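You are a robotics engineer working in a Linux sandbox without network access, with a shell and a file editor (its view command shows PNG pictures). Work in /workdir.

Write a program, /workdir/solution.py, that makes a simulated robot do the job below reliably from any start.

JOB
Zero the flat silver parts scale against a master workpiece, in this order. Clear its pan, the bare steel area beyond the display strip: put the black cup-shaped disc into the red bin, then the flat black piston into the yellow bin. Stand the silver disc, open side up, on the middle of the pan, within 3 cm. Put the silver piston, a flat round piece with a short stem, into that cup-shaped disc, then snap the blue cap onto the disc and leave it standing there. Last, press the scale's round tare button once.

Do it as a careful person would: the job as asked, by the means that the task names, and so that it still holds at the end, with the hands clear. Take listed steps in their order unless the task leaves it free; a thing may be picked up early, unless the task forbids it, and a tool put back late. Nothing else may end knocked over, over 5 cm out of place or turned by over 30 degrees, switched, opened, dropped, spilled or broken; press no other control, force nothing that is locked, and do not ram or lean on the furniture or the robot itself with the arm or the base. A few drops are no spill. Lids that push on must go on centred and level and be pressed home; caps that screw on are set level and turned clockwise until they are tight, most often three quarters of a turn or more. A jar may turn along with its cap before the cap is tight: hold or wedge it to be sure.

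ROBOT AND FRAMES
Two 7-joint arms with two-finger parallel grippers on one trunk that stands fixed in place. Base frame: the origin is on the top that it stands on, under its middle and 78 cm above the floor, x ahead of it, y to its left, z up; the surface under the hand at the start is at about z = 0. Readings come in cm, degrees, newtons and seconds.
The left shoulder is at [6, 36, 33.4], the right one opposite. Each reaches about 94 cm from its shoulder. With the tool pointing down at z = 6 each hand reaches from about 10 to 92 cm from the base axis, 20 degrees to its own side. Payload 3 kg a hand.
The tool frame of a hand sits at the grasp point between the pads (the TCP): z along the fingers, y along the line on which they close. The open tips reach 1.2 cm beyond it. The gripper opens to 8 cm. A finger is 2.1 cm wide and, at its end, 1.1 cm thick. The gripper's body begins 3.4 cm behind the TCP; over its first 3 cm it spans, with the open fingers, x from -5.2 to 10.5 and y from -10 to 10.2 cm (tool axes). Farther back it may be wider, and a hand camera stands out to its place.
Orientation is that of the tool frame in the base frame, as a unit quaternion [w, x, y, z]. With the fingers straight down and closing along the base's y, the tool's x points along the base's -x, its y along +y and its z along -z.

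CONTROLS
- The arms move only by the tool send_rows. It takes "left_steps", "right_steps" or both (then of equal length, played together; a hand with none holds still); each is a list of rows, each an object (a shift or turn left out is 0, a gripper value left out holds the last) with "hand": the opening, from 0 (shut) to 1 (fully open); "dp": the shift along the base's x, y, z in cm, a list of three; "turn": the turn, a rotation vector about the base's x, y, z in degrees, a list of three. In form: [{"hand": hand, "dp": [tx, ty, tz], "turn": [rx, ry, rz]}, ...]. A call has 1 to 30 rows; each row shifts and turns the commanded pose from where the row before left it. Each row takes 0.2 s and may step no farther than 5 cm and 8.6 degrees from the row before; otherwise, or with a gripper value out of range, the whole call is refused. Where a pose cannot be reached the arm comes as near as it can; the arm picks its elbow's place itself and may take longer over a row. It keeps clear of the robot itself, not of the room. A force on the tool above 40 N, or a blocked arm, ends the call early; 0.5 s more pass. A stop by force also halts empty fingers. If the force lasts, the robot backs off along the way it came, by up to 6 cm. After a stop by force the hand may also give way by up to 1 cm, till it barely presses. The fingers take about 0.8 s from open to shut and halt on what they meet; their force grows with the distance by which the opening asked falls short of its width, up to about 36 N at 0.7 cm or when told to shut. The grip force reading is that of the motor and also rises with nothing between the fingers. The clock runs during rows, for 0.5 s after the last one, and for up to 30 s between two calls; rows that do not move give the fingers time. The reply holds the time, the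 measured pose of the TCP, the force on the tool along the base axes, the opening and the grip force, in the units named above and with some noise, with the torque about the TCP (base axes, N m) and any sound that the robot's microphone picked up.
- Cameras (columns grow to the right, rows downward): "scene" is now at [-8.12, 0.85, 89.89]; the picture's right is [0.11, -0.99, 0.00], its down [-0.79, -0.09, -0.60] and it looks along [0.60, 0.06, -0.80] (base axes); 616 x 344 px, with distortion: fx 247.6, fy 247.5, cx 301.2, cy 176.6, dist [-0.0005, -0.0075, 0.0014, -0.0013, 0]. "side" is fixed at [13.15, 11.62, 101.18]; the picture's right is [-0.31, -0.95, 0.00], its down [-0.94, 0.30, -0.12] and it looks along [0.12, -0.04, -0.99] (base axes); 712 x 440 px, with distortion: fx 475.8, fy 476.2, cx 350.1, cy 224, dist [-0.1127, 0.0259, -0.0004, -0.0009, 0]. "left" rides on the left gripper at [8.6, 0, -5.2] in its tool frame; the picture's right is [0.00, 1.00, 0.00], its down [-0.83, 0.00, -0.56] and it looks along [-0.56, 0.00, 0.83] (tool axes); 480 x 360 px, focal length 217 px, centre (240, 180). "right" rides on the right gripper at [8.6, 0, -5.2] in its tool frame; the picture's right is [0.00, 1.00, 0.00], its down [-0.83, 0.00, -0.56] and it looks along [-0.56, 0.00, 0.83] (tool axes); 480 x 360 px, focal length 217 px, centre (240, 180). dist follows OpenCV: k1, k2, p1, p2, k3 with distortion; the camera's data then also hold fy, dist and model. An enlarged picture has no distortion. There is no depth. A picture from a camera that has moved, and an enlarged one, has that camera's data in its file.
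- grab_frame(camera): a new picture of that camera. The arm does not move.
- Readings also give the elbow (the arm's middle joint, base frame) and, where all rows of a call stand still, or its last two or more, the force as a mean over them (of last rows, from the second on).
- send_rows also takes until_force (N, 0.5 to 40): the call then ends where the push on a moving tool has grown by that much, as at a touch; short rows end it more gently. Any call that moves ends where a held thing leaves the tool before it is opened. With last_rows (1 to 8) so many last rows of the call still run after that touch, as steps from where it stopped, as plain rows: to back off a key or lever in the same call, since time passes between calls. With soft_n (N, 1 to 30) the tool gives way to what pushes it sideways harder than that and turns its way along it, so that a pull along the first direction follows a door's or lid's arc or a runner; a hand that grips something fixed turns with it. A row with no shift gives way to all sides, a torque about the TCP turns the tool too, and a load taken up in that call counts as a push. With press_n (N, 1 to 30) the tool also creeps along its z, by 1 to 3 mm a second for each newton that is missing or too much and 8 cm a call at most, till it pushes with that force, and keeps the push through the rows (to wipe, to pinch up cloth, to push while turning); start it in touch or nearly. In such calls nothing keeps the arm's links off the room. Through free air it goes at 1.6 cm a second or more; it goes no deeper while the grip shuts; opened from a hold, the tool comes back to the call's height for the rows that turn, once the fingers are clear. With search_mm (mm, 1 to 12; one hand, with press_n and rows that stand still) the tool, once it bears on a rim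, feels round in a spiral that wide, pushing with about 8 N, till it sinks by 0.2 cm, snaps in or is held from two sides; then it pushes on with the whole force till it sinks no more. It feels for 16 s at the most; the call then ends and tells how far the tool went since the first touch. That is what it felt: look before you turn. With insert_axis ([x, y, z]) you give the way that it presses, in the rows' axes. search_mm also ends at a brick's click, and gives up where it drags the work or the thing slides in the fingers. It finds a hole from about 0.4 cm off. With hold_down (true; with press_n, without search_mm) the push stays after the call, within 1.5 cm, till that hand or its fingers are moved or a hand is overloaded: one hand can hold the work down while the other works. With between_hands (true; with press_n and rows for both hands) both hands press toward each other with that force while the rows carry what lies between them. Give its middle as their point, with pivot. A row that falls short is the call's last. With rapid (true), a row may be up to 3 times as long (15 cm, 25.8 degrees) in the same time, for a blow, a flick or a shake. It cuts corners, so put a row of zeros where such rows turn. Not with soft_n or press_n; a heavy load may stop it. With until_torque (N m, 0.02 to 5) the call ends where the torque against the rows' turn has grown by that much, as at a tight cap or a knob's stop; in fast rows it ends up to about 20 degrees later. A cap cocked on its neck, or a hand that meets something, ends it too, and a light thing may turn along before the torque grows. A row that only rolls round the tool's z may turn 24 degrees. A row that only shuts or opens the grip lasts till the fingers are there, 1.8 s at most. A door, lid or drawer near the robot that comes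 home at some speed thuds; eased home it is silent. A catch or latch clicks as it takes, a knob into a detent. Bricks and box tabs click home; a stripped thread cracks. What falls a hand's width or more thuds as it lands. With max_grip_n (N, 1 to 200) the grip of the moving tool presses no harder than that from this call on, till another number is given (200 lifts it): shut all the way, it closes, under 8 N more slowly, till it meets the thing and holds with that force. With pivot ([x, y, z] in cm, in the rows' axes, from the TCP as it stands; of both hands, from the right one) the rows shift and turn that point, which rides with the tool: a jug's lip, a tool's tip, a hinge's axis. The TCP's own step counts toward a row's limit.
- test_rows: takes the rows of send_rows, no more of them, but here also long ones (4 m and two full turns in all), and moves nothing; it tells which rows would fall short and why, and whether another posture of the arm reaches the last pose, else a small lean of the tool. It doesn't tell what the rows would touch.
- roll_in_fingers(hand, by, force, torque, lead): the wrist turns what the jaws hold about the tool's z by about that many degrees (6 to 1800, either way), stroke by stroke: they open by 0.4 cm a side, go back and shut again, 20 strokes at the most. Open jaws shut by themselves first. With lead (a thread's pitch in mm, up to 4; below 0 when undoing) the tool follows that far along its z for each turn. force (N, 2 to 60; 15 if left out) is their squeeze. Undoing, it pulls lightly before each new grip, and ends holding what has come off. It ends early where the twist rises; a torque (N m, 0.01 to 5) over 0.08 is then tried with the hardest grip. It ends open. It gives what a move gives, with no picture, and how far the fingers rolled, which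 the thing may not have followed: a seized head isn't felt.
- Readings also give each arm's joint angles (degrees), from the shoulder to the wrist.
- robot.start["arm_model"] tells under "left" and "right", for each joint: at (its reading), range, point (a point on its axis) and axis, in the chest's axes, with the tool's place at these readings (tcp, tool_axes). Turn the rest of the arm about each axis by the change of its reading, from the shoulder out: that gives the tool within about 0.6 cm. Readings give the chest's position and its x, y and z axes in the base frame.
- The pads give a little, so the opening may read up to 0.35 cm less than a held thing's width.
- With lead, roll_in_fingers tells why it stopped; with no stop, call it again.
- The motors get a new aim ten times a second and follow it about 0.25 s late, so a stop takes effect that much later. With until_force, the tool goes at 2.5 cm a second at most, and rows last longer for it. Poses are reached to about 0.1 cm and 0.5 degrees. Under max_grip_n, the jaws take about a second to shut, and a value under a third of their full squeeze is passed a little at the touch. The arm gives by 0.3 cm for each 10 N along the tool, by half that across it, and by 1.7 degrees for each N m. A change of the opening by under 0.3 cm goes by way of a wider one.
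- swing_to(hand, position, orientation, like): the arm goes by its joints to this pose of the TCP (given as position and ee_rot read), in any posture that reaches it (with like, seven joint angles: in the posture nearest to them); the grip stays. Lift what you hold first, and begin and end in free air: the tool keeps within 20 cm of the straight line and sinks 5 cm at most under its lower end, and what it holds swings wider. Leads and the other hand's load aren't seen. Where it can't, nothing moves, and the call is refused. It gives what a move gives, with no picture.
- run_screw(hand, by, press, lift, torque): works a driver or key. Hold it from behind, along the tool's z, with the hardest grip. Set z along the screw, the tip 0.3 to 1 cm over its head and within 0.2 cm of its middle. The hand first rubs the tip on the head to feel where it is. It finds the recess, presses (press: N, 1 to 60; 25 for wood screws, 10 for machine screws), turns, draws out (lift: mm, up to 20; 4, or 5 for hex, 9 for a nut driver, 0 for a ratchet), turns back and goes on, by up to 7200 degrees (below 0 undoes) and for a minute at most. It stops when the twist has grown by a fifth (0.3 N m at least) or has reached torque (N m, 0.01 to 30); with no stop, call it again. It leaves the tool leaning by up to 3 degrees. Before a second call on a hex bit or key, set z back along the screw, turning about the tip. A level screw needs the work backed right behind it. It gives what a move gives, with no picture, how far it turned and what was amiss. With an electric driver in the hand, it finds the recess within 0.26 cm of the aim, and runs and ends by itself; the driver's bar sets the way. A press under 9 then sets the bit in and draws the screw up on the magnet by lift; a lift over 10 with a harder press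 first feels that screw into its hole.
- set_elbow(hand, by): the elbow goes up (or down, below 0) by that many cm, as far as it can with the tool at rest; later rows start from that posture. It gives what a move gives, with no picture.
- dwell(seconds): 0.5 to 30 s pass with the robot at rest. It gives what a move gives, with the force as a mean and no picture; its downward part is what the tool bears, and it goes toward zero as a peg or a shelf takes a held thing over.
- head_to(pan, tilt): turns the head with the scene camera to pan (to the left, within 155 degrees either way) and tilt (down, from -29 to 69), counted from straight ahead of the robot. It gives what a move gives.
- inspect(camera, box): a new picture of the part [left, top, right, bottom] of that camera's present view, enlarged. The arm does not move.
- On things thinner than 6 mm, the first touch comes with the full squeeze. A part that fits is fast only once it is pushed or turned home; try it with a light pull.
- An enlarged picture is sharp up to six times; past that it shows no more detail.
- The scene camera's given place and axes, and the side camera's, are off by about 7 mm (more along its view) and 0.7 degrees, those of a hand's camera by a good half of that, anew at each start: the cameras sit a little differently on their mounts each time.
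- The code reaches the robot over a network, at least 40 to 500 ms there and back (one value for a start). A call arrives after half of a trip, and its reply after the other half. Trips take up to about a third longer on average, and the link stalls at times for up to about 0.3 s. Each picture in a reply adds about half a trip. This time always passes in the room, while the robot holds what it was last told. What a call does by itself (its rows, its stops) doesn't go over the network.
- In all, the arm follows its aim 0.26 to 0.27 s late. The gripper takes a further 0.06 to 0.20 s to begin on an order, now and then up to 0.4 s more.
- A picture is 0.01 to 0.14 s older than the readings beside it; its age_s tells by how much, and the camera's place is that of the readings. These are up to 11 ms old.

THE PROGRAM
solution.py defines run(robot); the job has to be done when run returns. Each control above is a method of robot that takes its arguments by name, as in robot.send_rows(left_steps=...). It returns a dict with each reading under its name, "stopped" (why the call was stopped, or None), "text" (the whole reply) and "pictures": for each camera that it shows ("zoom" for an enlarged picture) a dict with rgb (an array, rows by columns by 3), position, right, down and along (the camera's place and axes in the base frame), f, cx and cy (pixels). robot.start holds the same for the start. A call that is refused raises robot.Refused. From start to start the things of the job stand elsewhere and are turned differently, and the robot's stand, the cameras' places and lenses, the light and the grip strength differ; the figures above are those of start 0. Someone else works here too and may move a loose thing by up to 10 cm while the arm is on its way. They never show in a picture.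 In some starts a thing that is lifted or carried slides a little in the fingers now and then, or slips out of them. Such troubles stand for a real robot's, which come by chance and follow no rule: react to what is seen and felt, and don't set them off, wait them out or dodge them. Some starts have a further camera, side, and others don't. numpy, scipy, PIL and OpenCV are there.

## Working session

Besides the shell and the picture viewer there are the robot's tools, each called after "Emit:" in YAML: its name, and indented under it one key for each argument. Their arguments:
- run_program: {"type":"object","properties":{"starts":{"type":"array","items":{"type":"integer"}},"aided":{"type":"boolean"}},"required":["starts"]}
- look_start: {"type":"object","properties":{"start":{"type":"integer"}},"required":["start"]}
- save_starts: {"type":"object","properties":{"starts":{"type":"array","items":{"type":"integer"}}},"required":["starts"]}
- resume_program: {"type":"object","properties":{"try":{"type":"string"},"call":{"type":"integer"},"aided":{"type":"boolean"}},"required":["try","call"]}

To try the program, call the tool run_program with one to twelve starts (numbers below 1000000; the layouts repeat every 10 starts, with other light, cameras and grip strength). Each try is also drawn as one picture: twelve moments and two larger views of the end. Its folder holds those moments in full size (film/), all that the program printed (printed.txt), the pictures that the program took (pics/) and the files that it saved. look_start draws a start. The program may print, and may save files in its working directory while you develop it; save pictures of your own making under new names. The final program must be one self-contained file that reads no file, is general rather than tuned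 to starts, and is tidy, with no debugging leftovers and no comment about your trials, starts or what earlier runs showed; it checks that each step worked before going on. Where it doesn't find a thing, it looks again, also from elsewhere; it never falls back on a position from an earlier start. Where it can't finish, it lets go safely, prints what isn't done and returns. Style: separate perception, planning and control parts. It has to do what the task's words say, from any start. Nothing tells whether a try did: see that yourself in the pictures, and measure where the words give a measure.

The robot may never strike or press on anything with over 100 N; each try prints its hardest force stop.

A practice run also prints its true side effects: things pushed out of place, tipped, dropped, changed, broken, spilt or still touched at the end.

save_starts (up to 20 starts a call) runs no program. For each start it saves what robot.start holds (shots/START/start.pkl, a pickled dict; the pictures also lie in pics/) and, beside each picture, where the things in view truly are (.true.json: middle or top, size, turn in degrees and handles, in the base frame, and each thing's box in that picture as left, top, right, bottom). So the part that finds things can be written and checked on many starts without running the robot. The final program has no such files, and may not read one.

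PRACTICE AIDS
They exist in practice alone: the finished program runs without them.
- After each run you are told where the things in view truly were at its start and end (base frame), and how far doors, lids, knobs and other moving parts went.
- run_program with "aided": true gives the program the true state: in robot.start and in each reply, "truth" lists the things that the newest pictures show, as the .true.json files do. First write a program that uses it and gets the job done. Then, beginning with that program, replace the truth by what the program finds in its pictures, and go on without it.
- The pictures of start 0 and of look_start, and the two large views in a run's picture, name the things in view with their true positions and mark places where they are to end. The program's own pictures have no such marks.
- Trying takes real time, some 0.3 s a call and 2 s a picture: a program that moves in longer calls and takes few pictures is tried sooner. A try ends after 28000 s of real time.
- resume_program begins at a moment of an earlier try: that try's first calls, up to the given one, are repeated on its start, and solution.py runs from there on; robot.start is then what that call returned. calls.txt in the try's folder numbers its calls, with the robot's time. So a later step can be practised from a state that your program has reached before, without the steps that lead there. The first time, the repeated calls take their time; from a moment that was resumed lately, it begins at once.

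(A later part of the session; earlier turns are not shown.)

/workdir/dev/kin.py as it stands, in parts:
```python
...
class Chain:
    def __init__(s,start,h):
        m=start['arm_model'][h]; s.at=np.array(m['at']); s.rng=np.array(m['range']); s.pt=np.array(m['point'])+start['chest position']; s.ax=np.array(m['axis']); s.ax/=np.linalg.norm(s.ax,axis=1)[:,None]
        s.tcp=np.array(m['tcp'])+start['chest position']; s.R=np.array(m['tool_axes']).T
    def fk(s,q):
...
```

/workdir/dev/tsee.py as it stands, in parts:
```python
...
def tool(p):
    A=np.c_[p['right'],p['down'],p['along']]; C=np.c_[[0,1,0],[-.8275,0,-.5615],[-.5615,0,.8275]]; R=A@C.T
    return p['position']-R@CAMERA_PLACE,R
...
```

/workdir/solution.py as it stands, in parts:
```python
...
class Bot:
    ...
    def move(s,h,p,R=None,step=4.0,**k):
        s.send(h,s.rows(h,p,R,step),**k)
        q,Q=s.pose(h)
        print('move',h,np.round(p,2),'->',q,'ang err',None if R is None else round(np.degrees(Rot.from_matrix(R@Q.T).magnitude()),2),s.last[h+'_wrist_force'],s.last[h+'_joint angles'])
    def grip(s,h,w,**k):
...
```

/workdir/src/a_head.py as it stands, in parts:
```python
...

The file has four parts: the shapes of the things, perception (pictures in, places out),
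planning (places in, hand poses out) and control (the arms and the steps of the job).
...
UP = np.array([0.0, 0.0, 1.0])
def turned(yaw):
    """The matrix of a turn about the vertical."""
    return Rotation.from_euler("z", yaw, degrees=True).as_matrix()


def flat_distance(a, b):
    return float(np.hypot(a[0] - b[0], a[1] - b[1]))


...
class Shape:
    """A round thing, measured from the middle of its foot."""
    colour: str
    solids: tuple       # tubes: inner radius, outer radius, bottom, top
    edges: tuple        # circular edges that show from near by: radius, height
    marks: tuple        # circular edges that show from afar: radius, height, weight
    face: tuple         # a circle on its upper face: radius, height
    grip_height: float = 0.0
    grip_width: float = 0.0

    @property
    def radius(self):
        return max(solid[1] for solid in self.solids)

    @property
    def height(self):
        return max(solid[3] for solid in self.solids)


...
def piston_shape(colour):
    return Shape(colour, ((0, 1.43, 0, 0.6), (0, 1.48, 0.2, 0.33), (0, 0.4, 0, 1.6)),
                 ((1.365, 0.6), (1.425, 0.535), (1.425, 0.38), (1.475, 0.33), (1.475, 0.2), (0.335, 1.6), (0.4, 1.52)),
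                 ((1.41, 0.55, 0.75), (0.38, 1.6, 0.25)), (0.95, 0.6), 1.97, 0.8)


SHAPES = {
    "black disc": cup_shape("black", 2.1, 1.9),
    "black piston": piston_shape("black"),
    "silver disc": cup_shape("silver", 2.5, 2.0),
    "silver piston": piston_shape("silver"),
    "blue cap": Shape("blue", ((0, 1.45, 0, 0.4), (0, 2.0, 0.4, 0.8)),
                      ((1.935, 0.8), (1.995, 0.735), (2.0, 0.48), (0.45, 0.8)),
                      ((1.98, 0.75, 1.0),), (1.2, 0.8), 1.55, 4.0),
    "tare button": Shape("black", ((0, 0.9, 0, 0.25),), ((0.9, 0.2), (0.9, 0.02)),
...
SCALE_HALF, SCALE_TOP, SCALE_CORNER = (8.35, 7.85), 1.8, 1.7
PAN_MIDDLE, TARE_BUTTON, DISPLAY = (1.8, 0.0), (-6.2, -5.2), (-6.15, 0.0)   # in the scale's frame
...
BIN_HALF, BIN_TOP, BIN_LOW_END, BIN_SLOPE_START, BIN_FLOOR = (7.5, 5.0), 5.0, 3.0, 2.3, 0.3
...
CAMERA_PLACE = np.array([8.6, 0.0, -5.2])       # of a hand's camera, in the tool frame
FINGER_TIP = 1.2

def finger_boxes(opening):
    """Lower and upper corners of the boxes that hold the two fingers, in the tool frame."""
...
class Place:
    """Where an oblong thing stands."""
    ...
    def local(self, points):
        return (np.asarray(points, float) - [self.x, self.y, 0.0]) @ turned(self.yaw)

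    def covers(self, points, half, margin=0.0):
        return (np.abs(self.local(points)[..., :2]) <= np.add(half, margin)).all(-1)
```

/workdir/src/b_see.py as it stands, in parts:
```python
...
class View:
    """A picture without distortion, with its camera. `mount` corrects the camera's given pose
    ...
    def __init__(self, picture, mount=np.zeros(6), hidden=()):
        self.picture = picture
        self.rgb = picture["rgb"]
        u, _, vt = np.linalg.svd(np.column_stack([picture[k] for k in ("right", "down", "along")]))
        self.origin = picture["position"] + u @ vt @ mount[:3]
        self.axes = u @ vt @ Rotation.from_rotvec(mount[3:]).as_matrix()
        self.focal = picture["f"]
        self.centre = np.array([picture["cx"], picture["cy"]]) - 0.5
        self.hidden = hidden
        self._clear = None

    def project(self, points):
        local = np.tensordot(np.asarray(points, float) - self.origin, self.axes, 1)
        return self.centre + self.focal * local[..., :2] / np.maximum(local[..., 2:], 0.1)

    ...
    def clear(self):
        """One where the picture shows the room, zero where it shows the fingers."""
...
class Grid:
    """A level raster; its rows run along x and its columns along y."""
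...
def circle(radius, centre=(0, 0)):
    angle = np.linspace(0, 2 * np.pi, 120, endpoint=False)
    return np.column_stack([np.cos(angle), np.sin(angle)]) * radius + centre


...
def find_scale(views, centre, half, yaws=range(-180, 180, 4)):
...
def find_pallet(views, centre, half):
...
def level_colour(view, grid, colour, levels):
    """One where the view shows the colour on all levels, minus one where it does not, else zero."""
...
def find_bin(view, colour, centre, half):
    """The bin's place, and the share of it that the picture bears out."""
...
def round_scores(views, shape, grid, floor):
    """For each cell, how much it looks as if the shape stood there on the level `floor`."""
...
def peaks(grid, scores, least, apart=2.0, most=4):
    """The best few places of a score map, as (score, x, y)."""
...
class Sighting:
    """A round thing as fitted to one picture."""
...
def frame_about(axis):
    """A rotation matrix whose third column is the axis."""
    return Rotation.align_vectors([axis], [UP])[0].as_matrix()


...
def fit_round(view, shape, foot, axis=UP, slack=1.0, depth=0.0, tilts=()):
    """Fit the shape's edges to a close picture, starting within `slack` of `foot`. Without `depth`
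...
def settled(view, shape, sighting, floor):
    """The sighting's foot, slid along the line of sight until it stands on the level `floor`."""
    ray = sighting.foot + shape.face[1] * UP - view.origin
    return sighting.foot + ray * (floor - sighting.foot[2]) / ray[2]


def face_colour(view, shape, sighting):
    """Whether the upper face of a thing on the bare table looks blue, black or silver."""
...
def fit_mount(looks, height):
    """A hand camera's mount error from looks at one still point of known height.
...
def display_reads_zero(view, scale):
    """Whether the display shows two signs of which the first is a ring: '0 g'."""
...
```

```bash
cd /workdir; cat >> src/b_see.py <<'E'
class World:
    """What has been seen so far."""

    def __init__(self):
        self.scale = None
        self.pallet = None
        self.bins = {}          # colour: Place
        self.parts = {}         # name: foot

    def floor(self, points):
        """The height of what a thing would stand on there."""
        height = SCALE_TOP * self.scale.covers(points, SCALE_HALF)
        for place in self.bins.values():
            height = height + BIN_FLOOR * place.covers(points, BIN_HALF)
        return height

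    def pan_middle(self):
        return self.scale.point(PAN_MIDDLE, SCALE_TOP)

    def note_fixtures(self, views, centre):
        """Take the scale, the pallet and the bins from a survey, as far as it shows them well."""
        scale, score = find_scale(views, centre, (30, 38))
        if score > 0.45:
            self.scale = scale
        pallet, score = find_pallet(views, (centre[0] + 14, centre[1]), (24, 34))
        if score > 0.36:
            self.pallet = pallet
        for colour in ("red", "yellow"):
            place, share = find_bin(views[0], colour, centre, (30, 50))
            if share > 0.8:
                self.bins[colour] = place

    def follow_bins(self, view):
        """Keep up with the bins in a passing view. Gives the colours of those that have left their place."""
        gone = []
        for colour, old in self.bins.items():
            grid = Grid((old.x, old.y), 9, 0.4)
            there = level_colour(view, grid, colour, (0.0, BIN_LOW_END))[old.covers(grid.points(), BIN_HALF, -1.2)]
            place, share = find_bin(view, colour, (old.x, old.y), 21)
            if share > 0.75:
                self.bins[colour] = place
            elif np.mean(there < 0) > 0.2:
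                gone.append(colour)
        return gone

    def candidates(self, views, name, centre):
        """Places where a survey seems to show the part, the likeliest first."""
        shape, grid = SHAPES[name], Grid(centre, (25, 33), 0.1)
        points, pan = grid.points(), Grid((self.scale.x, self.scale.y), 12, 0.1)
        found = []
        for area, floor in ((grid, 0.0), (pan, SCALE_TOP)):
            if floor and shape.colour == "silver" and not {"black disc", "black piston"} <= set(self.parts):
                continue
            points = area.points()
            scores = round_scores(views, shape, area, floor)
            scores[self.scale.covers(points, SCALE_HALF) != bool(floor)] = -1
            others = {**self.parts, "tare button": self.scale.point(TARE_BUTTON)}
            for other, foot in others.items():
                if other != name:
                    scores[np.linalg.norm((points - foot)[..., :2], axis=-1) < SHAPES[other].radius + 0.6] = -1
            bonus = 0.15 * (shape.colour == "black" and floor > 0)
            found += [(score + bonus, np.array([x, y, floor])) for score, x, y in peaks(area, scores, 0.36)]
        return [foot for _, foot in sorted(found, key=lambda item: -item[0])[:3]]


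E
cat > src/c_plan.py <<'E'
# ======================================================================================
# Planning
# ======================================================================================

SHOULDERS = {"left": np.array([6.0, 36.0, 33.4]), "right": np.array([6.0, -36.0, 33.4])}
OUTWARD = {"left": 1, "right": -1}
HOVER = 7.0         # from this far back along the tool, the hand looks at its work

# The conveyor and what stands by it, as boxes in the pallet's frame.
STATION = (((-5.75, -9.25, 14.5), (5.75, 9.25, 15.2)),      # pallet
           ((-4.8, -8, 10.8), (4.8, 8, 14.5)),              # its carrier
           ((-5.2, -8.4, 15.2), (5.2, 8.4, 17.4)),          # workpieces on it
           ((-4.5, -9, 0), (3, -2.5, 10.8)),                # leg
           ((-2.5, -9, 6), (60, 80, 11)),                   # beams
           ((-9.5, 22, 0), (-2, 30, 13.5)),                 # sensor bracket
           ((-21, 31, 0), (-8, 56, 7)),                     # control panel
           ((-12.7, 33, 0), (-8.3, 37.3, 8.7)))             # emergency stop
CAMERA_POLE = ((-12, -3.5, 0), (7.5, 3.5, 100))

# The hand and the wrist without the fingers, as boxes in the tool frame.
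HAND = (((-3.2, -10.2, -9.5), (3.2, 10.2, -3.4)),
        ((-5.2, -3.2, -8.0), (-3.2, 3.2, -3.8)),
        ((7.2, -1.3, -7.8), (10.5, 1.3, -4.2)),
        ((3.2, -1.3, -9.5), (9.0, 1.3, -6.0)),
        ((2.0, -7.5, -13.5), (7.5, -2.0, -10.3)))
WRIST = ((4.5, -15.5, -9.5), (5.6, -20.0, -15.5))           # radius, back, front


@dataclass(frozen=True)
class Pose:
    """A pose of the tool: pointing down, leant toward its heading by `pitch`, turned by `yaw`."""
    point: np.ndarray
    yaw: float = 0.0
    pitch: float = 0.0

    @property
    def axes(self):
        (c, d), (s, t) = np.cos(np.radians([self.yaw, self.pitch])), np.sin(np.radians([self.yaw, self.pitch]))
        return np.array([[-c * d, -s, c * t], [-s * d, c, s * t], [-t, 0, -d]])

    def shifted(self, shift):
        return replace(self, point=self.point + shift)

    def backed(self, distance):
        return self.shifted(-distance * self.axes[:, 2])

    def raised_to(self, z):
        return self.backed(max(z - self.point[2], 0) / -self.axes[2, 2])


def box_points(lower, upper, spacing=1.2):
    ticks = [np.linspace(a, b, int(np.ceil((b - a) / spacing)) + 1) for a, b in zip(lower, upper)]
    points = np.array(list(itertools.product(*ticks)))
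    return points[(np.isclose(points, lower) | np.isclose(points, upper)).any(1)]


def tube_points(radius, bottom, top):
    return np.array([(x, y, z) for x, y in circle(radius)[::6]
                     for z in np.linspace(bottom, top, int(np.ceil((top - bottom) / 1.2)) + 1)])


HAND_POINTS = np.vstack([box_points(*box) for box in HAND] + [tube_points(*tube) for tube in WRIST])


@dataclass(frozen=True)
class Load:
    """A part in the fingers: its foot and its axis in the tool frame."""
    name: str
    foot: np.ndarray
    axis: np.ndarray

    def points(self):
        points = np.vstack([tube_points(*solid[1:]) for solid in SHAPES[self.name].solids])
        return self.foot + points @ frame_about(self.axis).T

    def pose_for(self, foot, yaw, pitch):
        """The pose that brings the part's foot to this place."""
        return Pose(foot - Pose(foot, yaw, pitch).axes @ self.foot, yaw, pitch)


def planned_load(name, pitch):
    """How a standing part sits in fingers that take it with this lean."""
    lean = np.radians(abs(pitch))
    height = SHAPES[name].grip_height + max(1.05 * np.sin(lean) - FINGER_TIP * (1 - np.cos(lean)), 0)
    axis = UP @ Pose(UP, 0, pitch).axes
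    return Load(name, -height * axis, axis)


def tool_points(opening, load=None):
    parts = [HAND_POINTS] + [box_points(*box) for box in finger_boxes(opening)]
    return np.vstack(parts + ([load.points()] if load else []))


class Obstacles:
    """Everything known but the named parts, as upright boxes and cylinders, widened for safety."""

    def __init__(self, world, without=()):
        origin = Place(0, 0, 0)
        solids = [(origin, (-200, -200, -10), (200, 200, 0), 0), (origin, *CAMERA_POLE, 0.5)]
        if world.pallet:
            solids += [(world.pallet, np.subtract(lower, 0.4 * UP), np.add(upper, 0.4 * UP), 0.5)
                       for lower, upper in STATION]
        if world.scale:
            solids.append((world.scale, (*np.negative(SCALE_HALF), 0), (*SCALE_HALF, SCALE_TOP), 0.3))
        x, y = BIN_HALF
        for place in world.bins.values():
            solids += [(place, (*lower, 0), (*upper, BIN_TOP), 0.5) for lower, upper in (
                ((-x, -y), (x, 0.3 - y)), ((-x, y - 0.3), (x, y)), ((-x, -y), (0.3 - x, y)), ((x - 0.3, -y), (x, y)))]
        solids += [(Place(foot[0], foot[1], 0), (0, 0, 0), (0, 0, foot[2] + SHAPES[name].height), SHAPES[name].radius + 0.2)
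                   for name, foot in world.parts.items() if name not in without]
        middles = [np.add(lower, upper) / 2 for _, lower, upper, _ in solids]
        self.middle = np.array([solid[0].point(middle, middle[2]) for solid, middle in zip(solids, middles)])
        self.axes = np.array([turned(solid[0].yaw) for solid in solids])
        self.half = np.array([np.subtract(upper, lower) / 2 for _, lower, upper, _ in solids])
        self.margin = np.array([solid[3] for solid in solids])

    def distances(self, points, which=slice(None)):
        out = np.abs((points - self.middle[which, None]) @ self.axes[which]) - self.half[which, None]
        beside = (np.hypot(np.maximum(out[..., 0], 0), np.maximum(out[..., 1], 0))
                  + np.minimum(np.maximum(out[..., 0], out[..., 1]), 0) - self.margin[which, None])
        above = out[..., 2]
        return np.hypot(np.maximum(beside, 0), np.maximum(above, 0)) + np.minimum(np.maximum(beside, above), 0)

    def gaps(self, pose, points):
        """How far the tool's points stay from each obstacle."""
        gaps = self.distances(pose.backed(8).point[None])[:, 0] - 14
        near = gaps < 2
        gaps[near] = self.distances(pose.point + points @ pose.axes.T, near).min(1)
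        return gaps


def bearing(side, point):
    return float(np.degrees(np.arctan2(*(point - SHOULDERS[side])[1::-1])))


def strain(side, pose):
    """What a pose costs the arm; infinite where it is beyond its reach or its wrist's travel."""
    along = pose.axes[:, 2]
    flange = pose.point - 20.7 * along - SHOULDERS[side]
    inward = along * (flange @ along) - flange
    span = np.linalg.norm(flange + 8.8 * inward / np.linalg.norm(inward))
    twist = OUTWARD[side] * (bearing(side, pose.point) - pose.yaw)
    if not (23 < span < 70.5 and -105 < twist < 170):
        return np.inf
    return 0.5 * max(28 - span, 0) + 0.5 * max(span - 65, 0) + (twist / 110) ** 2


def headings(side, point):
    return 10.0 * np.round(bearing(side, point) / 10) + np.arange(-170, 171, 10)


def best_stance(side, obstacles, points, options, approach=(0, 1.5, 3, 5, HOVER, 10, 13)):
    """Of the (cost, pose) options, the cheapest once reach and room along its approach are counted."""
    ranked = [(cost + max(strain(side, pose), strain(side, pose.backed(min(approach[-1], HOVER + 2)))), pose)
              for cost, pose in options]
    best = (np.inf, None)
    for cost, pose in sorted(ranked, key=lambda option: option[0]):
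        if cost >= best[0]:
            break
        gaps = np.inf
        for distance in approach:
            gaps = np.minimum(gaps, obstacles.gaps(pose.backed(distance), points))
            if gaps.min() < -0.02:
                break
        else:
            cost += 1.5 * np.sum(np.maximum(1.5 - gaps, 0) ** 2)
            best = min(best, (cost, pose), key=lambda option: option[0])
    return best


def open_width(name):
    return SHAPES[name].grip_width + 1.8


def plan_release(side, world, load, spots, grasp, upright):
    """Where the hand lets go of its load over one of the (cost, foot) spots.
    With `upright`, the load keeps the lean at which it stands upright."""
    pitches = [grasp.pitch] if upright else {grasp.pitch, 0, -10, -20}
    options = [(cost + 0.01 * abs(yaw - grasp.yaw) + 0.15 * abs(pitch - grasp.pitch), load.pose_for(foot, yaw, pitch))
               for cost, foot in spots for yaw in headings(side, foot) for pitch in pitches
               if abs(pitch - grasp.pitch) <= 20]
    obstacles = Obstacles(world, (load.name, "silver disc") if upright else (load.name,))
    return best_stance(side, obstacles, tool_points(SHAPES[load.name].grip_width + 1.0), options)


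def plan_grasp(world, name, spots, upright, side_costs):
    """The arm and the grasp with which a part is best taken to one of the spots."""
    foot, obstacles, points = world.parts[name], Obstacles(world, (name,)), tool_points(open_width(name))
    best = (np.inf, None, None)
    for side, pitch in itertools.product(sorted(side_costs, key=side_costs.get), (0, 5, -5, 10, -10, 15, -15, 20, -20)):
        cost = side_costs[side] + 0.12 * abs(pitch)
        if cost < best[0] and abs(pitch) <= SHAPES[name].most_lean:
            load = planned_load(name, pitch)
            taking, grasp = best_stance(side, obstacles, points,
                                        [(cost, load.pose_for(foot, yaw, pitch)) for yaw in headings(side, foot)])
            if taking < best[0]:
                leaving, _ = plan_release(side, world, load, spots, grasp, upright)
                best = min(best, (taking + leaving, side, grasp), key=lambda option: option[0])
    return best[1:]


def plan_press(world, point, without, side_costs):
    """The arm and the pose with which shut fingertips best rest on a point."""
    obstacles, points = Obstacles(world, without), tool_points(0)
    plans = [(*best_stance(side, obstacles, points,
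                           [(cost + 0.3 * abs(pitch), Pose(point, yaw, pitch).backed(FINGER_TIP))
                            for yaw in headings(side, point) for pitch in (0, -5, 5)]), side)
             for side, cost in side_costs.items()]
    _, pose, side = min(plans, key=lambda plan: plan[0])
    return side, pose


def plan_look(side, world, point, yaw, opening, distance=HOVER + 2):
    """A free pose from which the hand's camera sees a point from near by, with about this yaw."""
    options = [(0.03 * abs(heading - yaw) + 0.1 * abs(pitch) + 0.3 * more, Pose(point, heading, pitch).backed(distance + more))
               for heading in headings(side, point) for pitch in (0, -15, 15) for more in (0, 4, 8, 14)]
    return best_stance(side, Obstacles(world), tool_points(opening), options, approach=(0, 3, 6))[1]


def sweep(start, goal, pivot=None):
    """Poses from one to another, on a straight line or on an arc round a shoulder."""
    count = int(max(np.linalg.norm(goal.point - start.point) / 1.2, abs(goal.yaw - start.yaw) / 5,
                    abs(goal.pitch - start.pitch) / 4)) + 1
    ends = np.array([[*pose.point, pose.yaw, pose.pitch] for pose in (start, goal)])
    if pivot is not None:
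        spokes = (ends[:, :2] - pivot[:2]) @ [1, 1j]
        ends[:, 0], ends[:, 1] = np.abs(spokes), np.angle(spokes)
    values = np.linspace(ends[0], ends[1], count + 1)[1:]
    if pivot is not None:
        values[:, :2] = pivot[:2] + values[:, :1] * np.column_stack([np.cos(values[:, 1]), np.sin(values[:, 1])])
    return [Pose(value[:3], value[3], value[4]) for value in values]


def plan_route(side, obstacles, points, start, goal, lowest):
    """The lowest free way, no lower than `lowest`: back along the tool, across, and in along the tool."""
    def free(poses, room):
        return all(obstacles.gaps(pose, points).min() > room for pose in poses)

    ends = min(obstacles.gaps(pose, points).min() for pose in (start, goal))
    for height in lowest + np.array([0, 0.7, 1.5, 2.5, 3.5, 5, 7, 10, 13, 16, 20, 25]):
        for lift in (Pose.raised_to, lambda pose, z: pose.shifted(max(z - pose.point[2], 0) * UP)):
            leave, arrive = lift(start, height), lift(goal, height)
            out, into = sweep(start, leave), sweep(arrive, goal)
            if free(out + into, min(ends - 0.1, 0.2)):
                for across in (sweep(leave, arrive), sweep(leave, arrive, SHOULDERS[side])):
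                    if all(strain(side, pose) < np.inf for pose in across[2:]) and free(across, 0.45):
                        return out + across + into
    return None


E
python - <<'E'
s=open('/workdir/src/a_head.py').read()
s=s.replace("    grip_width: float = 0.0\n","    grip_width: float = 0.0\n    most_lean: float = 20.0     # of the fingers that take it\n    least_score: float = 0.47   # of a fit that counts as a sighting\n")
s=s.replace("(0.95, 0.6), 1.97, 0.8)","(0.95, 0.6), 1.97, 0.8, least_score=0.4)").replace("(1.2, 0.8), 1.55, 4.0),","(1.2, 0.8), 1.55, 4.0, most_lean=10.0),")
open('/workdir/src/a_head.py','w').write(s)
E
cat > dev/tplan.py <<'E'
import sys,pickle,time
exec(open('src/a_head.py').read()+open('src/b_see.py').read()+open('src/c_plan.py').read())
N={'cap':'blue cap','bd':'black disc','bp':'black piston','cup':'silver disc','pis':'silver piston'}
def world(s):
    S=pickle.load(open(f'runs/008_start{s}/saved.pkl','rb')); th={**S['right_w2']['things'],**S['scene_z']['things']}; w=World()
    pan=th['parts scale pan']['top']; w.scale=Place(pan[0]-1.8,pan[1],0); r=th['red']['centre']; w.pallet=Place(r[0]+3.1,r[1]-6.3,0)
    for c,n in(('red','rejects bin'),('yellow','pistons bin')): w.bins[c]=Place(*th[n]['centre'][:2],th[n]['yaw'])
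    for a,n in N.items(): w.parts[n]=np.r_[th[a]['centre'][:2],1.8*(a in('bd','bp'))]
    return w
def bin_spots(p): return [(0.3*abs(x)+0.8*drop,p.point((x,0),BIN_FLOOR+drop)) for x in (0,-2,2) for drop in (0,1,2)]
if __name__=='__main__':
  for s in range(10):
    w=world(s); cur='right'; o=f'{s}'; t0=time.time()
    for n,spots,up in (('black disc',bin_spots(w.bins['red']),False),('black piston',bin_spots(w.bins['yellow']),False),('silver disc',[(0,w.pan_middle())],True),('silver piston',[(0,w.pan_middle()+2.5*UP)],True),('blue cap',[(0,w.pan_middle()+2.5*UP)],True)):
        side,g=plan_grasp(w,n,spots,up,{h:3*(h!=cur) for h in SHOULDERS})
        if side is None: o+=f'| {n} NONE'; continue
        cur=side; L=planned_load(n,g.pitch); c,r=plan_release(side,w,L,spots,g,up); ob=Obstacles(w,(n,))
        rt=plan_route(side,ob,tool_points(SHAPES[n].grip_width,L),g,r.backed(2),g.point[2]+.6)
        o+=f'| {side[0]} {g.yaw:.0f},{g.pitch} g{np.sort(ob.gaps(g,tool_points(open_width(n))))[1]:.1f}>{r.yaw:.0f},{r.pitch} c{c:.1f} h{max(p.point[2] for p in rt) if rt else -1:.1f}'
        w.parts[n]=r.point+r.axes@L.foot
        if n in('silver piston','blue cap'): del w.parts[n]
    side,p=plan_press(w,w.scale.point(TARE_BUTTON,2.05),(),{h:3*(h!=cur) for h in SHOULDERS}); o+=f'| {side[0]} {p.yaw},{p.pitch}' if p else 'NONE'
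    print(o,f'{time.time()-t0:.0f}s')
E
timeout 550 python -u dev/tplan.py
```

```text
0| r 60,10 g2.1>30,10 c2.1 h8.0| r 60,0 g2.6>30,0 c1.2 h7.9| r 60,0 g1.0>60,0 c0.7 h5.8| r 0,5 g1.6>0,5 c0.3 h8.3| r 120,-5 g1.4>120,-5 c0.3 h7.9| r 60.0,0 20s
1| r 60,0 g2.5>80,0 c1.2 h7.8| r 60,-10 g2.6>60,-10 c1.3 h8.0| r 70,0 g1.7>70,0 c0.7 h5.8| r 30,0 g1.9>30,0 c0.1 h8.3| r 80,-5 g1.4>80,-5 c0.0 h7.9| r 60.0,0 12s
2| r 60,-5 g2.0>30,-5 c1.3 h7.9| r 60,-5 g2.6>50,-5 c1.4 h8.0| r 60,-5 g1.3>60,-5 c0.7 h5.9| r 30,0 g1.9>30,0 c0.6 h8.3| r 70,-10 g1.2>70,-10 c0.0 h8.0| l -10.0,0 13s
3| r 60,0 g2.5>80,0 c1.1 h7.8| r 70,-5 g2.6>10,-5 c1.4 h8.0| r 90,10 g1.4>90,10 c0.8 h5.9| r 0,0 g1.3>10,0 c0.4 h8.3| r 70,0 g1.4>70,0 c0.0 h7.8| r 180.0,5 12s
4| r 70,0 g2.5>80,0 c1.7 h7.8| r 70,-5 g2.6>40,-5 c1.8 h8.0| r 50,0 g1.1>50,0 c0.8 h5.8| r 30,10 g1.0>30,10 c0.1 h8.4| r 70,0 g1.4>70,0 c0.0 h7.8| r 150.0,0 17s
5| r 50,0 g2.5>100,0 c1.5 h7.8| r 60,-10 g2.2>50,-10 c2.3 h8.0| r 80,0 g2.3>80,0 c0.8 h5.8| r 20,0 g2.6>20,0 c0.1 h8.3| r 70,0 g1.4>70,0 c0.0 h7.8| l -70.0,0 14s
6| r 110,20 g2.5>30,20 c10.4 h8.1| r 20,0 g2.4>20,0 c0.8 h7.9| r 80,0 g1.7>90,0 c1.0 h5.8| r -10,20 g0.7>0,20 c0.4 h8.4| r 100,0 g0.6>90,0 c0.3 h15.2| r 60.0,0 41s
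7| r 70,0 g1.4>90,0 c1.6 h7.8| r 50,0 g2.4>50,0 c0.9 h7.9| r 60,5 g1.4>60,5 c0.7 h5.9| r 10,5 g1.9>10,5 c0.1 h8.3| r 70,-5 g1.3>70,-5 c0.0 h7.9| r 50.0,0 12s
8| r 50,-20 g2.4>100,-20 c2.2 h8.1| l -70,5 g2.5>-70,5 c0.9 h8.0| r 200,0 g1.2>120,0 c3.7 h5.8| r 0,15 g0.8>-30,15 c2.6 h8.4| r 70,-10 g1.3>70,-10 c0.0 h8.0| l -80.0,0 19s
9| r 50,0 g2.5>30,0 c1.6 h7.8| r 50,-5 g2.6>40,-5 c3.1 h8.0| r 60,0 g0.8>60,0 c1.2 h5.8| r 0,15 g0.9>-40,15 c1.2 h8.4| r -10,-5 g1.4>-10,-5 c0.3 h7.9| l -70.0,0 24s
```

```bash
cd /workdir; python - <<'E'
s=open('src/c_plan.py').read()
s=s.replace('''    def distances(self, points, which=slice(None)):''','''    def distances(self, points, which=slice(None), height_weight=1.0):''')
s=s.replace("        above = out[..., 2]\n","        above = height_weight * out[..., 2]\n")
s=s.replace('''    def gaps(self, pose, points):
        """How far the tool's points stay from each obstacle."""''','''    def gaps(self, pose, points, height_weight=1.0):
        """How far the tool's points stay from each obstacle. Heights are known best and may count for more."""''')
s=s.replace("pose.axes.T, near).min(1)","pose.axes.T, near, height_weight).min(1)")
s=s.replace("obstacles.gaps(pose.backed(distance), points))","obstacles.gaps(pose.backed(distance), points, 2.0))")
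a=s.index("def plan_route(")
s=s[:a]+'''def crossings(side, start, goal):
    """Ways from one pose to another: straight, round the shoulder, and round either corner."""
    yield sweep(start, goal)
    yield sweep(start, goal, SHOULDERS[side])
    for first, second in ((start, goal), (goal, start)):
        corner = Pose(np.array([first.point[0], second.point[1], max(start.point[2], goal.point[2])]),
                      (start.yaw + goal.yaw) / 2, (start.pitch + goal.pitch) / 2)
        yield sweep(start, corner) + sweep(corner, goal)


def plan_route(side, obstacles, points, start, goal, lowest):
    """The lowest free way, no lower than `lowest`: up or back along the tool, across, and in again."""
    def free(poses, room):
        return all(obstacles.gaps(pose, points).min() > room for pose in poses)

    ends = min(obstacles.gaps(pose, points).min() for pose in (start, goal))
    for height in lowest + np.array([0, 0.7, 1.5, 2.5, 3.5, 5, 7, 10, 13, 16, 20, 25]):
        for lift in (Pose.raised_to, lambda pose, z: pose.shifted(max(z - pose.point[2], 0) * UP)):
            leave, arrive = lift(start, height), lift(goal, height)
            out, into = sweep(start, leave), sweep(arrive, goal)
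            if free(out + into, min(ends - 0.1, 0.2)) and free((leave, arrive), 0.45):
                for across in crossings(side, leave, arrive):
                    if all(strain(side, pose) < np.inf for pose in across[2:]) and free(across, 0.45):
                        return out + across + into
    return None


'''
open('src/c_plan.py','w').write(s)
E
cat > src/d_ctrl.py <<'E'
# ======================================================================================
# Control
# ======================================================================================

class Setback(Exception):
    """A step did not go as planned; it may be tried again."""


class Arm:
    """One arm with its fingers and its camera."""

    def __init__(self, robot, side, readings):
        self.robot, self.side, self.readings = robot, side, readings
        self.mount = None       # the camera's mount error, once it has been measured
        self.load = None
        self.sounds = []

    def reading(self, name):
        return self.readings[f"{self.side}_{name}"]

    @property
    def point(self):
        return np.array(self.reading("position"), float)

    @property
    def opening(self):
        return max(self.reading("grip_width"), 0.0)

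    @property
    def axes(self):
        """The tool's axes, from the joint angles, which are read more finely than its quaternion."""
        model, turn = self.robot.start["arm_model"][self.side], Rotation.identity()
        for axis, at, now in zip(model["axis"], model["at"], self.reading("joint angles")):
            turn = turn * Rotation.from_rotvec(np.multiply(axis, now - at) / np.linalg.norm(axis), degrees=True)
        return np.transpose(self.readings["chest axes"]) @ turn.as_matrix() @ np.transpose(model["tool_axes"])

    @property
    def pose(self):
        axes, middle = self.axes, bearing(self.side, self.point) - 45 * OUTWARD[self.side]
        yaw = np.degrees(np.arctan2(-axes[0, 1], axes[1, 1]))
        return Pose(self.point, middle + (yaw - middle + 180) % 360 - 180, np.degrees(np.arctan2(-axes[2, 0], -axes[2, 2])))

    def send(self, rows, **options):
        """Play rows; gives why they were stopped, or None."""
        for first in range(0, len(rows), 30):
            reply = self.robot.send_rows(**{f"{self.side}_steps": rows[first:first + 30]}, **options)
            self.readings.update(reply)
            self.sounds += [line for line in reply["text"].splitlines() if line.startswith("heard")]
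            if reply["stopped"]:
                return reply["stopped"]
        return None

    def rows_through(self, poses):
        rows, point, axes = [], self.point, self.axes
        for pose in poses:
            shift, turn = pose.point - point, Rotation.from_matrix(pose.axes @ axes.T).as_rotvec(degrees=True)
            count = int(max(np.linalg.norm(shift) / 4.5, np.linalg.norm(turn) / 8)) + 1
            rows += [{"dp": (shift / count).tolist(), "turn": (turn / count).tolist()}] * count
            point, axes = pose.point, pose.axes
        return rows

    def follow(self, poses):
        stopped = self.send(self.rows_through(poses) + [{}, {}])
        self.check_load()
        if stopped or np.linalg.norm(self.point - poses[-1].point) > 0.6:
            raise Setback(f"the {self.side} arm did not arrive ({stopped or 'out of reach'})")

    def move(self, pose):
        self.follow(sweep(self.pose, pose))

    def feel(self, shift, force, step=0.1):
        """Move slowly until something pushes back; tells whether something did."""
        count = int(np.linalg.norm(shift) / step) + 1
        stopped = self.send([{"dp": (np.asarray(shift) / count).tolist()}] * count, until_force=force)
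        self.check_load()
        return bool(stopped)

    def grip(self, width):
        self.send([{"hand": float(np.clip(width / 8, 0, 1))}, {}], max_grip_n=GRIP_FORCE)

    def check_load(self):
        if self.load and (self.opening < 0.5 * SHAPES[self.load.name].grip_width or "left the" in self.readings["text"]):
            name, self.load = self.load.name, None
            raise Setback(f"the {name} slipped out of the fingers")

    def held(self):
        """The foot and the axis of the load, in the base frame."""
        return self.point + self.axes @ self.load.foot, self.axes @ self.load.axis

    def view(self, picture, with_load=True):
        margin = 0.35 if self.mount is None else 0.05
        hidden = [box_points(np.subtract(lower, margin), np.add(upper, margin), 9) for lower, upper in finger_boxes(self.opening)]
        if self.load and with_load:
            hidden.append(self.load.foot + 1.08 * (self.load.points() - self.load.foot))
        return View(picture, np.zeros(6) if self.mount is None else self.mount,
                    [self.point + points @ self.axes.T for points in hidden])

    def picture(self):
        return self.view(self.robot.grab_frame(camera=self.side)["pictures"][self.side])

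    def enlarged(self, box):
        return self.view(self.robot.inspect(camera=self.side, box=[int(round(v)) for v in box])["pictures"]["zoom"])

    def close_up(self, points):
        """An enlarged picture that holds the points."""
        lens = self.robot.start["pictures"][self.side]
        size = np.array(lens["rgb"].shape[1::-1])
        axes = dict(zip(("right", "down", "along"), np.array(CAMERA_AXES) @ self.axes.T))
        pixels = self.view({**lens, **axes, "position": self.point + self.axes @ CAMERA_PLACE}).project(points)
        half = size / 2 * np.clip((np.ptp(pixels, axis=0) / size).max(), 1 / 6, 1)
        middle = np.clip((pixels.min(0) + pixels.max(0)) / 2, half, size - half)
        return self.enlarged([*(middle - half), *(middle + half)])

    def survey(self):
        """The camera's whole view, then its four quarters enlarged."""
        whole = self.picture()
        height, width = whole.rgb.shape[:2]
        return [whole] + [self.enlarged([x * width, y * height, (x + 0.55) * width, (y + 0.55) * height])
                          for x in (0, 0.45) for y in (0, 0.35)]


GRIP_FORCE = 25
TRAVEL_HEIGHT = 8.0     # an empty hand keeps its fingertips above the bins
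PARKED = {side: Pose(np.array([34.0, 57.0 * sign, 42.0]), 20.0 * sign) for side, sign in OUTWARD.items()}
VANTAGES = ((31, 0, 28), (46, 0, 32), (40, -20, 30), (40, 22, 30), (24, 0, 26), (34, 8, 36))
ATTEMPTS = 6


def surroundings(name, foot, margin):
    shape = SHAPES[name]
    return foot + tube_points(shape.radius + margin, 0, shape.height)


class Job:
    def __init__(self, robot):
        readings = dict(robot.start)
        self.arms = {side: Arm(robot, side, readings) for side in SHOULDERS}
        self.arm = self.arms["right"]
        self.world = World()
        self.doubtful = set()       # bins that have been seen to leave their place

    # ---- moving about ----

    def travel(self, goal, lowest=TRAVEL_HEIGHT, without=()):
        arm = self.arm
        without = (*without, arm.load.name) if arm.load else without
        route = plan_route(arm.side, Obstacles(self.world, without), tool_points(arm.opening, arm.load), arm.pose, goal, lowest)
        if route is None:
            raise Setback("there is no free way for the hand")
        arm.follow([pose for k, pose in enumerate(route) if pose.point[2] < 24 or k % 2] + [goal])

    def park(self):
        self.travel(PARKED[self.arm.side], lowest=26)

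    def use(self, side):
        if side != self.arm.side:
            self.park()
            self.arm = self.arms[side]

    def side_costs(self):
        return {side: 3.0 * (side != self.arm.side) for side in SHOULDERS}

    # ---- looking ----

    def survey_from(self, x, y, z):
        """Look down from a place above the table; gives the views and the middle of what they show."""
        options = [(0.1 * abs(pitch + 15) + 0.02 * abs(yaw) + 0.2 * abs(dx) + 0.2 * abs(dy), Pose(np.array([x + dx, y + dy, z]), yaw, pitch))
                   for dx in (0, 6, 12) for dy in (0, -8, 8) for yaw in (0, -30, 30) for pitch in (-15, -25, 0)]
        _, pose = best_stance(self.arm.side, Obstacles(self.world), tool_points(8), options, approach=(0,))
        if pose is None:
            return None, None
        self.travel(pose, lowest=20)
        return self.arm.survey(), pose.point[:2]

    def sight(self, name, foot, view=None, slack=1.2):
        """Where the part stands, if a close picture shows it upright near this place."""
        shape = SHAPES[name]
        view = view or self.arm.close_up(surroundings(name, foot, slack))
        rough = self.arm.mount is None
        seen = fit_round(view, shape, foot, slack=slack, depth=1.5 if rough else 0.3)
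        LOG("sight", name, foot.round(2), "->", seen.foot.round(2), round(seen.score, 2))
        if seen.score < shape.least_score or abs(seen.foot[2] - foot[2]) > (2.5 if rough else 0.8):
            return None
        return settled(view, shape, seen, foot[2])

    def spot(self, name, views, centre):
        """Pick the part out of a survey and confirm it in a close picture."""
        shape = SHAPES[name]
        for foot in self.world.candidates(views, name, centre):
            view = self.arm.close_up(surroundings(name, foot, 1.2))
            foot = self.sight(name, foot, view)
            if foot is not None and (foot[2] > 0 or face_colour(view, shape, Sighting(foot, UP, 1)) == shape.colour):
                self.world.parts[name] = np.r_[foot[:2], self.world.floor(foot)]
                return True
        return False

    def search(self, names=(), near=None):
        """Survey from one place after another until the fixtures and the named parts are found."""
        world = self.world
        for name in names:
            world.parts.pop(name, None)
        nearby = () if near is None else ((near[0], near[1], 24), (near[0] + 8, near[1] - 6, 30))
        for vantage in nearby + VANTAGES:
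            views, centre = self.survey_from(*vantage)
            if views is None:
                continue
            world.note_fixtures(views, centre)
            if world.scale:
                for name in names:
                    if name not in world.parts:
                        self.spot(name, views, centre)
            LOG("survey", vantage, world.scale, world.pallet, world.bins, {k: v.round(1).tolist() for k, v in world.parts.items()})
            missing = [name for name in names if name not in world.parts]
            missing += [f"{colour} bin" for colour in ("red", "yellow") if colour not in world.bins]
            missing += ["scale"] * (not world.scale) + ["conveyor"] * (not world.pallet)
            if not missing:
                return
        raise Setback(f"cannot find the {', '.join(missing)}")

    def watch_bins(self):
        """Check in passing that the bins stand where they stood; tells whether one had to be sought."""
        gone = self.world.follow_bins(self.arm.picture())
        for colour in gone:
            LOG("bin gone", colour)
            old = self.world.bins.pop(colour)
            self.search(near=(old.x, old.y))
        return bool(gone)

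    def look_at(self, name, foot, slack=1.2):
        """Go where the part shows well and sight it."""
        pose = plan_look(self.arm.side, self.world, foot + SHAPES[name].height * UP, self.arm.pose.yaw, self.arm.opening)
        if pose is None:
            raise Setback(f"there is no place from which to look at the {name}")
        self.travel(pose)
        return self.sight(name, foot, slack=slack)

    def calibrate(self, name):
        """Measure the mount error of the arm's camera by looking at one part from several sides."""
        arm, shape, foot = self.arm, SHAPES[name], self.world.parts[name]
        middle, looks = bearing(arm.side, foot) - 20 * OUTWARD[arm.side], []
        for turn, distance, aside in ((0, 17, 0), (-85, 10, 2), (-85, 5, 0), (0, 9, -3), (85, 10, -2), (85, 5, 0), (0, 5, 0)):
            aim = foot + shape.height * UP + turned(middle + turn) @ [abs(aside), aside, 0]
            pose = plan_look(arm.side, self.world, aim, middle + turn, arm.opening, distance)
            if pose is None:
                continue
            self.travel(pose)
            view = arm.close_up(surroundings(name, foot, 1.0))
            seen = fit_round(view, shape, foot, slack=1.5, depth=1.5)
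            if seen.score < shape.least_score:
                self.search([name], near=foot)
                raise Setback(f"the {name} was not where it had been seen")
            looks.append((view.picture, (seen.foot + shape.face[1] * UP - view.origin) @ view.axes))
        if len(looks) < 5:
            raise Setback("there is too little room to check the camera")
        mount, misfits = fit_mount(looks, foot[2] + shape.face[1])
        LOG("calibrated", arm.side, mount[:3].round(2), np.degrees(mount[3:]).round(2), (10 * misfits).round(2))
        if np.sort(misfits)[-2] > 0.07:
            raise Setback("the looks for checking the camera do not agree")
        arm.mount = mount

    # ---- handling ----

    def take(self, name, spots, upright):
        """Grasp a part in a way that suits the spots where it is to go."""
        world = self.world
        for _ in range(ATTEMPTS):
            if name not in world.parts:
                self.search([name], near=self.arm.point)
            side, grasp = plan_grasp(world, name, spots(), upright, self.side_costs())
            LOG("plan", name, side, grasp)
            if side is None:
                self.search([name], near=world.parts[name])
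                raise Setback(f"there is no room to grasp the {name}")
            self.use(side)
            if self.arm.mount is None:
                self.arm.grip(8)
                self.calibrate(name)
            self.arm.grip(open_width(name))
            self.travel(grasp.backed(HOVER))
            if self.watch_bins():
                continue
            expected, foot = world.parts[name], self.sight(name, world.parts[name])
            if foot is None:
                self.search([name], near=expected)
                continue
            world.parts[name] = foot
            grasp = grasp.shifted(foot - expected)
            if Obstacles(world, (name,)).gaps(grasp, tool_points(open_width(name))).min() > -0.15:
                return self.close_on(name, grasp)
        raise Setback(f"could not get at the {name}")

    def close_on(self, name, grasp):
        arm, shape = self.arm, SHAPES[name]
        arm.move(grasp.backed(HOVER - 1))
        above = grasp.backed(shape.height + FINGER_TIP + 0.6 - shape.grip_height)
        arm.move(above)
        foot = self.sight(name, self.world.parts[name], slack=0.5)
        if foot is None:
            arm.move(grasp.backed(HOVER))
            raise Setback(f"the {name} was no longer under the fingers")
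        grasp = grasp.shifted(foot - self.world.parts[name])
        if arm.feel(grasp.point - arm.point, 4, step=0.25) and arm.point[2] > grasp.point[2] + 0.2:
            arm.move(grasp.backed(HOVER))
            raise Setback(f"the fingers met something above the {name}")
        arm.grip(0)
        LOG("gripped", name, arm.opening, (arm.point - grasp.point).round(2))
        if abs(arm.opening - shape.grip_width + 0.1) > 0.35:
            arm.grip(open_width(name))
            arm.move(grasp.backed(HOVER))
            raise Setback(f"the fingers did not get hold of the {name}")
        arm.load = Load(name, (foot - arm.point) @ arm.axes * [1, 0, 1], UP @ arm.axes)
        del self.world.parts[name]
        return grasp

    def measure_load(self, picture=None):
        """See how the part sits in the fingers now."""
        arm, name = self.arm, self.arm.load.name
        foot, axis = arm.held()
        picture = picture or arm.close_up(surroundings(name, foot, 0.6)).picture
        seen = fit_round(arm.view(picture, with_load=False), SHAPES[name], foot, axis, slack=0.8, depth=0.7, tilts=[arm.axes[:, 1]])
        LOG("load", name, ((seen.foot - foot) @ arm.axes).round(3), round(seen.tilt, 1), round(seen.score, 2))
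        if seen.score < SHAPES[name].least_score:
            return False
        arm.load = Load(name, (seen.foot - arm.point) @ arm.axes, seen.axis @ arm.axes)
        return True

    def carry(self, spots, grasp, upright, above):
        """Bring the load to `above` over the best of the spots; gives the pose in which it would rest there."""
        arm = self.arm
        _, pose = plan_release(arm.side, self.world, arm.load, spots, grasp, upright)
        if pose is None:
            raise Setback(f"there is no room to put the {arm.load.name} down")
        self.travel(pose.shifted(above * UP), lowest=grasp.point[2] + 0.7)
        return pose

    def let_go(self):
        arm, name = self.arm, self.arm.load.name
        foot = arm.held()[0]
        arm.load = None
        arm.grip(arm.opening + 1.0)
        arm.move(arm.pose.backed(3))
        self.world.parts[name] = np.r_[foot[:2], self.world.floor(foot)]

    def set_down(self, pose):
        """Lower the load to the pose, or until it rests on something, and let go."""
        self.arm.feel(pose.point - self.arm.point + 0.8 * UP, 3, step=0.3) or self.arm.feel(-1.1 * UP, 3)
        LOG("set down", (self.arm.point - pose.point).round(2))
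        self.let_go()

    def put_aside(self):
        """Stand whatever is held on the nearest free place."""
        arm = self.arm
        if arm.load:
            grasp = arm.pose
            self.set_down(self.carry(free_spots(self.world, arm.held()[0]), replace(grasp, point=grasp.point * [1, 1, 0]), True, 1.5))

    # ---- the steps of the job ----

    def look_round(self):
        for self.arm in self.arms.values():
            self.arm.move(self.arm.pose.raised_to(32))
        self.arm = self.arms["left"]
        self.use("right")
        self.search(["blue cap", "black disc", "black piston", "silver disc", "silver piston"])

    def put_in_bin(self, name, colour):
        world = self.world

        def spots():
            return bin_spots(world.bins[colour])

        def inside():
            return name in world.parts and world.bins[colour].covers(world.parts[name], BIN_HALF, -1.0)

        if name not in world.parts:
            self.search([name], near=self.arm.point)
        if not inside():
            grasp = self.take(name, spots, upright=False)
            for _ in range(ATTEMPTS):
                planned = world.bins[colour]
                pose = self.carry(spots(), grasp, False, BIN_TOP + 0.8)
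                if not self.watch_bins() and flat_distance(planned.point((0, 0)), world.bins[colour].point((0, 0))) < 1.0:
                    break
            else:
                raise Setback(f"the {colour} bin does not stay in place")
            self.set_down(pose)
        foot = self.look_at(name, world.parts[name], slack=2.0)
        self.watch_bins()
        if foot is None:
            self.search([name], near=world.parts[name])
        else:
            world.parts[name] = foot
        if not inside():
            raise Setback(f"the {name} is not in the {colour} bin")

    def disc_is_on_pan(self, within):
        foot = self.world.parts.get("silver disc")
        return foot is not None and flat_distance(foot, self.world.pan_middle()) < within

    def stand_disc(self):
        name, world = "silver disc", self.world

        def spots():
            return [(0.0, world.pan_middle())]

        if not self.disc_is_on_pan(1.5):
            grasp = self.take(name, spots, upright=True)
            self.set_down(self.carry(spots(), grasp, True, 0.9))
        foot = self.look_at(name, world.parts[name])
        if foot is None:
            self.search([name], near=world.pan_middle())
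        else:
            world.parts[name] = foot
        if not self.disc_is_on_pan(1.5):
            raise Setback("the silver disc is not on the middle of the pan")

    def insert(self, name, depth):
        """Take a part to the silver disc and lower it into the bore by `depth`."""
        world, disc = self.world, SHAPES["silver disc"]

        def spots():
            return [(0.0, world.parts["silver disc"] + disc.height * UP)]

        grasp = self.take(name, spots, upright=True)
        arm = self.arm
        pose = self.carry(spots(), grasp, True, 1.6)
        for nudge in FEELING_PATTERN:
            cup, foot = world.parts["silver disc"], arm.held()[0]
            picture = arm.close_up(np.vstack([surroundings(name, foot, 0.3), cup + tube_points(2.3, 2, 2.5)])).picture
            if not self.measure_load(picture):
                raise Setback(f"cannot see how the {name} sits in the fingers")
            seen = fit_round(arm.view(picture), disc, cup, slack=0.8, depth=0.3)
            LOG("cup", (seen.foot - cup).round(3), round(seen.score, 2))
            if seen.score < disc.least_score - 0.1:
                del world.parts["silver disc"]
                raise Setback("the silver disc is no longer in its place")
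            world.parts["silver disc"] = np.r_[seen.foot[:2], cup[2]]
            rim = seen.foot + disc.height * UP + np.r_[nudge, 0]
            target = rim + arm.point - arm.held()[0]
            arm.send([{"dp": (target + 0.9 * UP - arm.point).tolist()}, {}])
            arm.send([{"dp": (target + 0.5 * UP - arm.point).tolist()}, {}])
            LOG("above", (arm.point - target).round(3))
            arm.feel(target - depth * UP - arm.point, 2.5)
            LOG("peck", nudge, (arm.point - target).round(3), arm.reading("wrist_force"))
            if target[2] - arm.point[2] > 0.65 * depth:
                arm.load = None
                arm.grip(arm.opening + 1.0)
                arm.move(arm.pose.backed(3))
                return
            arm.move(replace(pose, point=target + 1.6 * UP))
        raise Setback(f"the {name} does not go into the silver disc")

    def put_piston_in(self):
        self.stand_disc() if not self.disc_is_on_pan(2.2) else None
        self.insert("silver piston", 0.6)
        cup = self.look_at("silver disc", self.world.parts["silver disc"])
        LOG("after piston", cup)

    def put_cap_on(self):
        self.insert("blue cap", 0.32)
        world = self.world
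        cup = world.parts["silver disc"]
        foot = self.look_at("blue cap", cup + 2.1 * UP)
        side, pose = plan_press(world, foot + 0.8 * UP, ("silver disc",), {self.arm.side: 0})
        self.arm.grip(0)
        self.travel(pose.shifted(1.0 * UP))
        self.arm.feel(-1.8 * UP, 14)
        LOG("pressed", (self.arm.point - pose.point).round(2), self.arm.reading("wrist_force"), self.arm.sounds)
        self.arm.move(pose.backed(3))

    def press_tare(self):
        world, name = self.world, "tare button"
        button = world.scale.point(TARE_BUTTON, SCALE_TOP)
        side, pose = plan_press(world, button + SHAPES[name].height * UP, (), self.side_costs())
        self.use(side)
        arm = self.arm
        arm.grip(3)
        self.travel(pose.backed(5))
        foot = self.sight(name, button)
        pose = pose.shifted(foot - button)
        arm.grip(0)
        arm.move(pose.shifted(1.5 * UP))
        arm.move(pose.shifted(0.8 * UP))
        arm.sounds.clear()
        stopped = arm.send([{"dp": [0, 0, -0.1]}] * 15 + [{"dp": [0, 0, 0.5]}, {"dp": [0, 0, 1.0]}], until_force=4.5, last_rows=2)
        LOG("tare", stopped, arm.sounds, (arm.point - pose.point).round(2))
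        display = world.scale.point(DISPLAY, SCALE_TOP)
        arm.grip(6)
        self.travel(plan_look(arm.side, world, display, arm.pose.yaw, arm.opening))
        LOG("zero", display_reads_zero(arm.close_up(display + tube_points(4, 0, 0)), world.scale))

    def attempt(self, step):
        for _ in range(ATTEMPTS):
            try:
                self.put_aside()
                return step()
            except Setback as setback:
                print(f"Setback: {setback}.")
                last = setback
        raise last

    def run(self):
        steps = (("look round", self.look_round),
                 ("put the black disc into the red bin", lambda: self.put_in_bin("black disc", "red")),
                 ("put the black piston into the yellow bin", lambda: self.put_in_bin("black piston", "yellow")),
                 ("stand the silver disc on the pan", self.stand_disc),
                 ("put the silver piston into the disc", self.put_piston_in),
                 ("snap the blue cap on", self.put_cap_on),
                 ("press the tare button", self.press_tare))
        for done, (_, step) in enumerate(steps):
            try:
                self.attempt(step)
            except Setback:
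                print("Not done: " + "; ".join(text for text, _ in steps[done:]) + ".")
                break
        self.park()


FEELING_PATTERN = [(0, 0)] * 2 + [tuple(point) for radius in (0.06, 0.12) for point in circle(radius)[::20]]


def run(robot):
    Job(robot).run()
E
python - <<'E'
s=open('/workdir/src/c_plan.py').read()
s=s.replace('''def plan_release(''','''def bin_spots(place):
    """Places for a part's foot in a bin, each with its cost: off the middle or above the floor is worse."""
    return [(0.3 * abs(along) + 1.2 * drop, place.point((along, 0), BIN_FLOOR + drop))
            for along in (0, -2, 2, -3.5, 3.5) for drop in (0, 1, 2)]


def free_spots(world, near):
    """Level places on the table or the pan with nothing else near by, each with its cost."""
    points = Grid(near, 14, 2.0).points().reshape(-1, 3)
    points[:, 2] = world.floor(points)
    room = Obstacles(world).distances(points + 0.05 * UP, height_weight=100).min(0)
    level = world.scale.covers(points, SCALE_HALF, -2.5) & (world.scale.local(points)[:, 0] > -2) | (points[:, 2] == 0)
    return [(0.3 * flat_distance(point, near), point) for point in points[(room > 2.6) & level]]


def plan_release(''')
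open('/workdir/src/c_plan.py','w').write(s)
s=open('/workdir/src/a_head.py').read()
s=s.replace("FINGER_TIP = 1.2","CAMERA_AXES = ((0, 1, 0), (-0.8275, 0, -0.5615), (-0.5615, 0, 0.8275))      # right, down, along\nFINGER_TIP = 1.2")
open('/workdir/src/a_head.py','w').write(s)
E
cat > build.py <<'E'
import re,sys
s=''.join(open('/workdir/src/'+f).read() for f in ('a_head.py','b_see.py','c_plan.py','d_ctrl.py'))
if 'final' in sys.argv:
    s=re.sub(r'^ *LOG\(.*\n','',s,flags=re.M)
else:
    s+='''

def LOG(*a):
    with open("log.txt","a") as f: f.write(" ".join(str(x) for x in a).replace("np.float64","")+"\\n")
'''
    if 'extra' in sys.argv: s+=open('/workdir/src/z_extra.py').read()
open('/workdir/solution.py','w').write(s)
E
python build.py; python -c "import solution"
```

```text
(no output)
```

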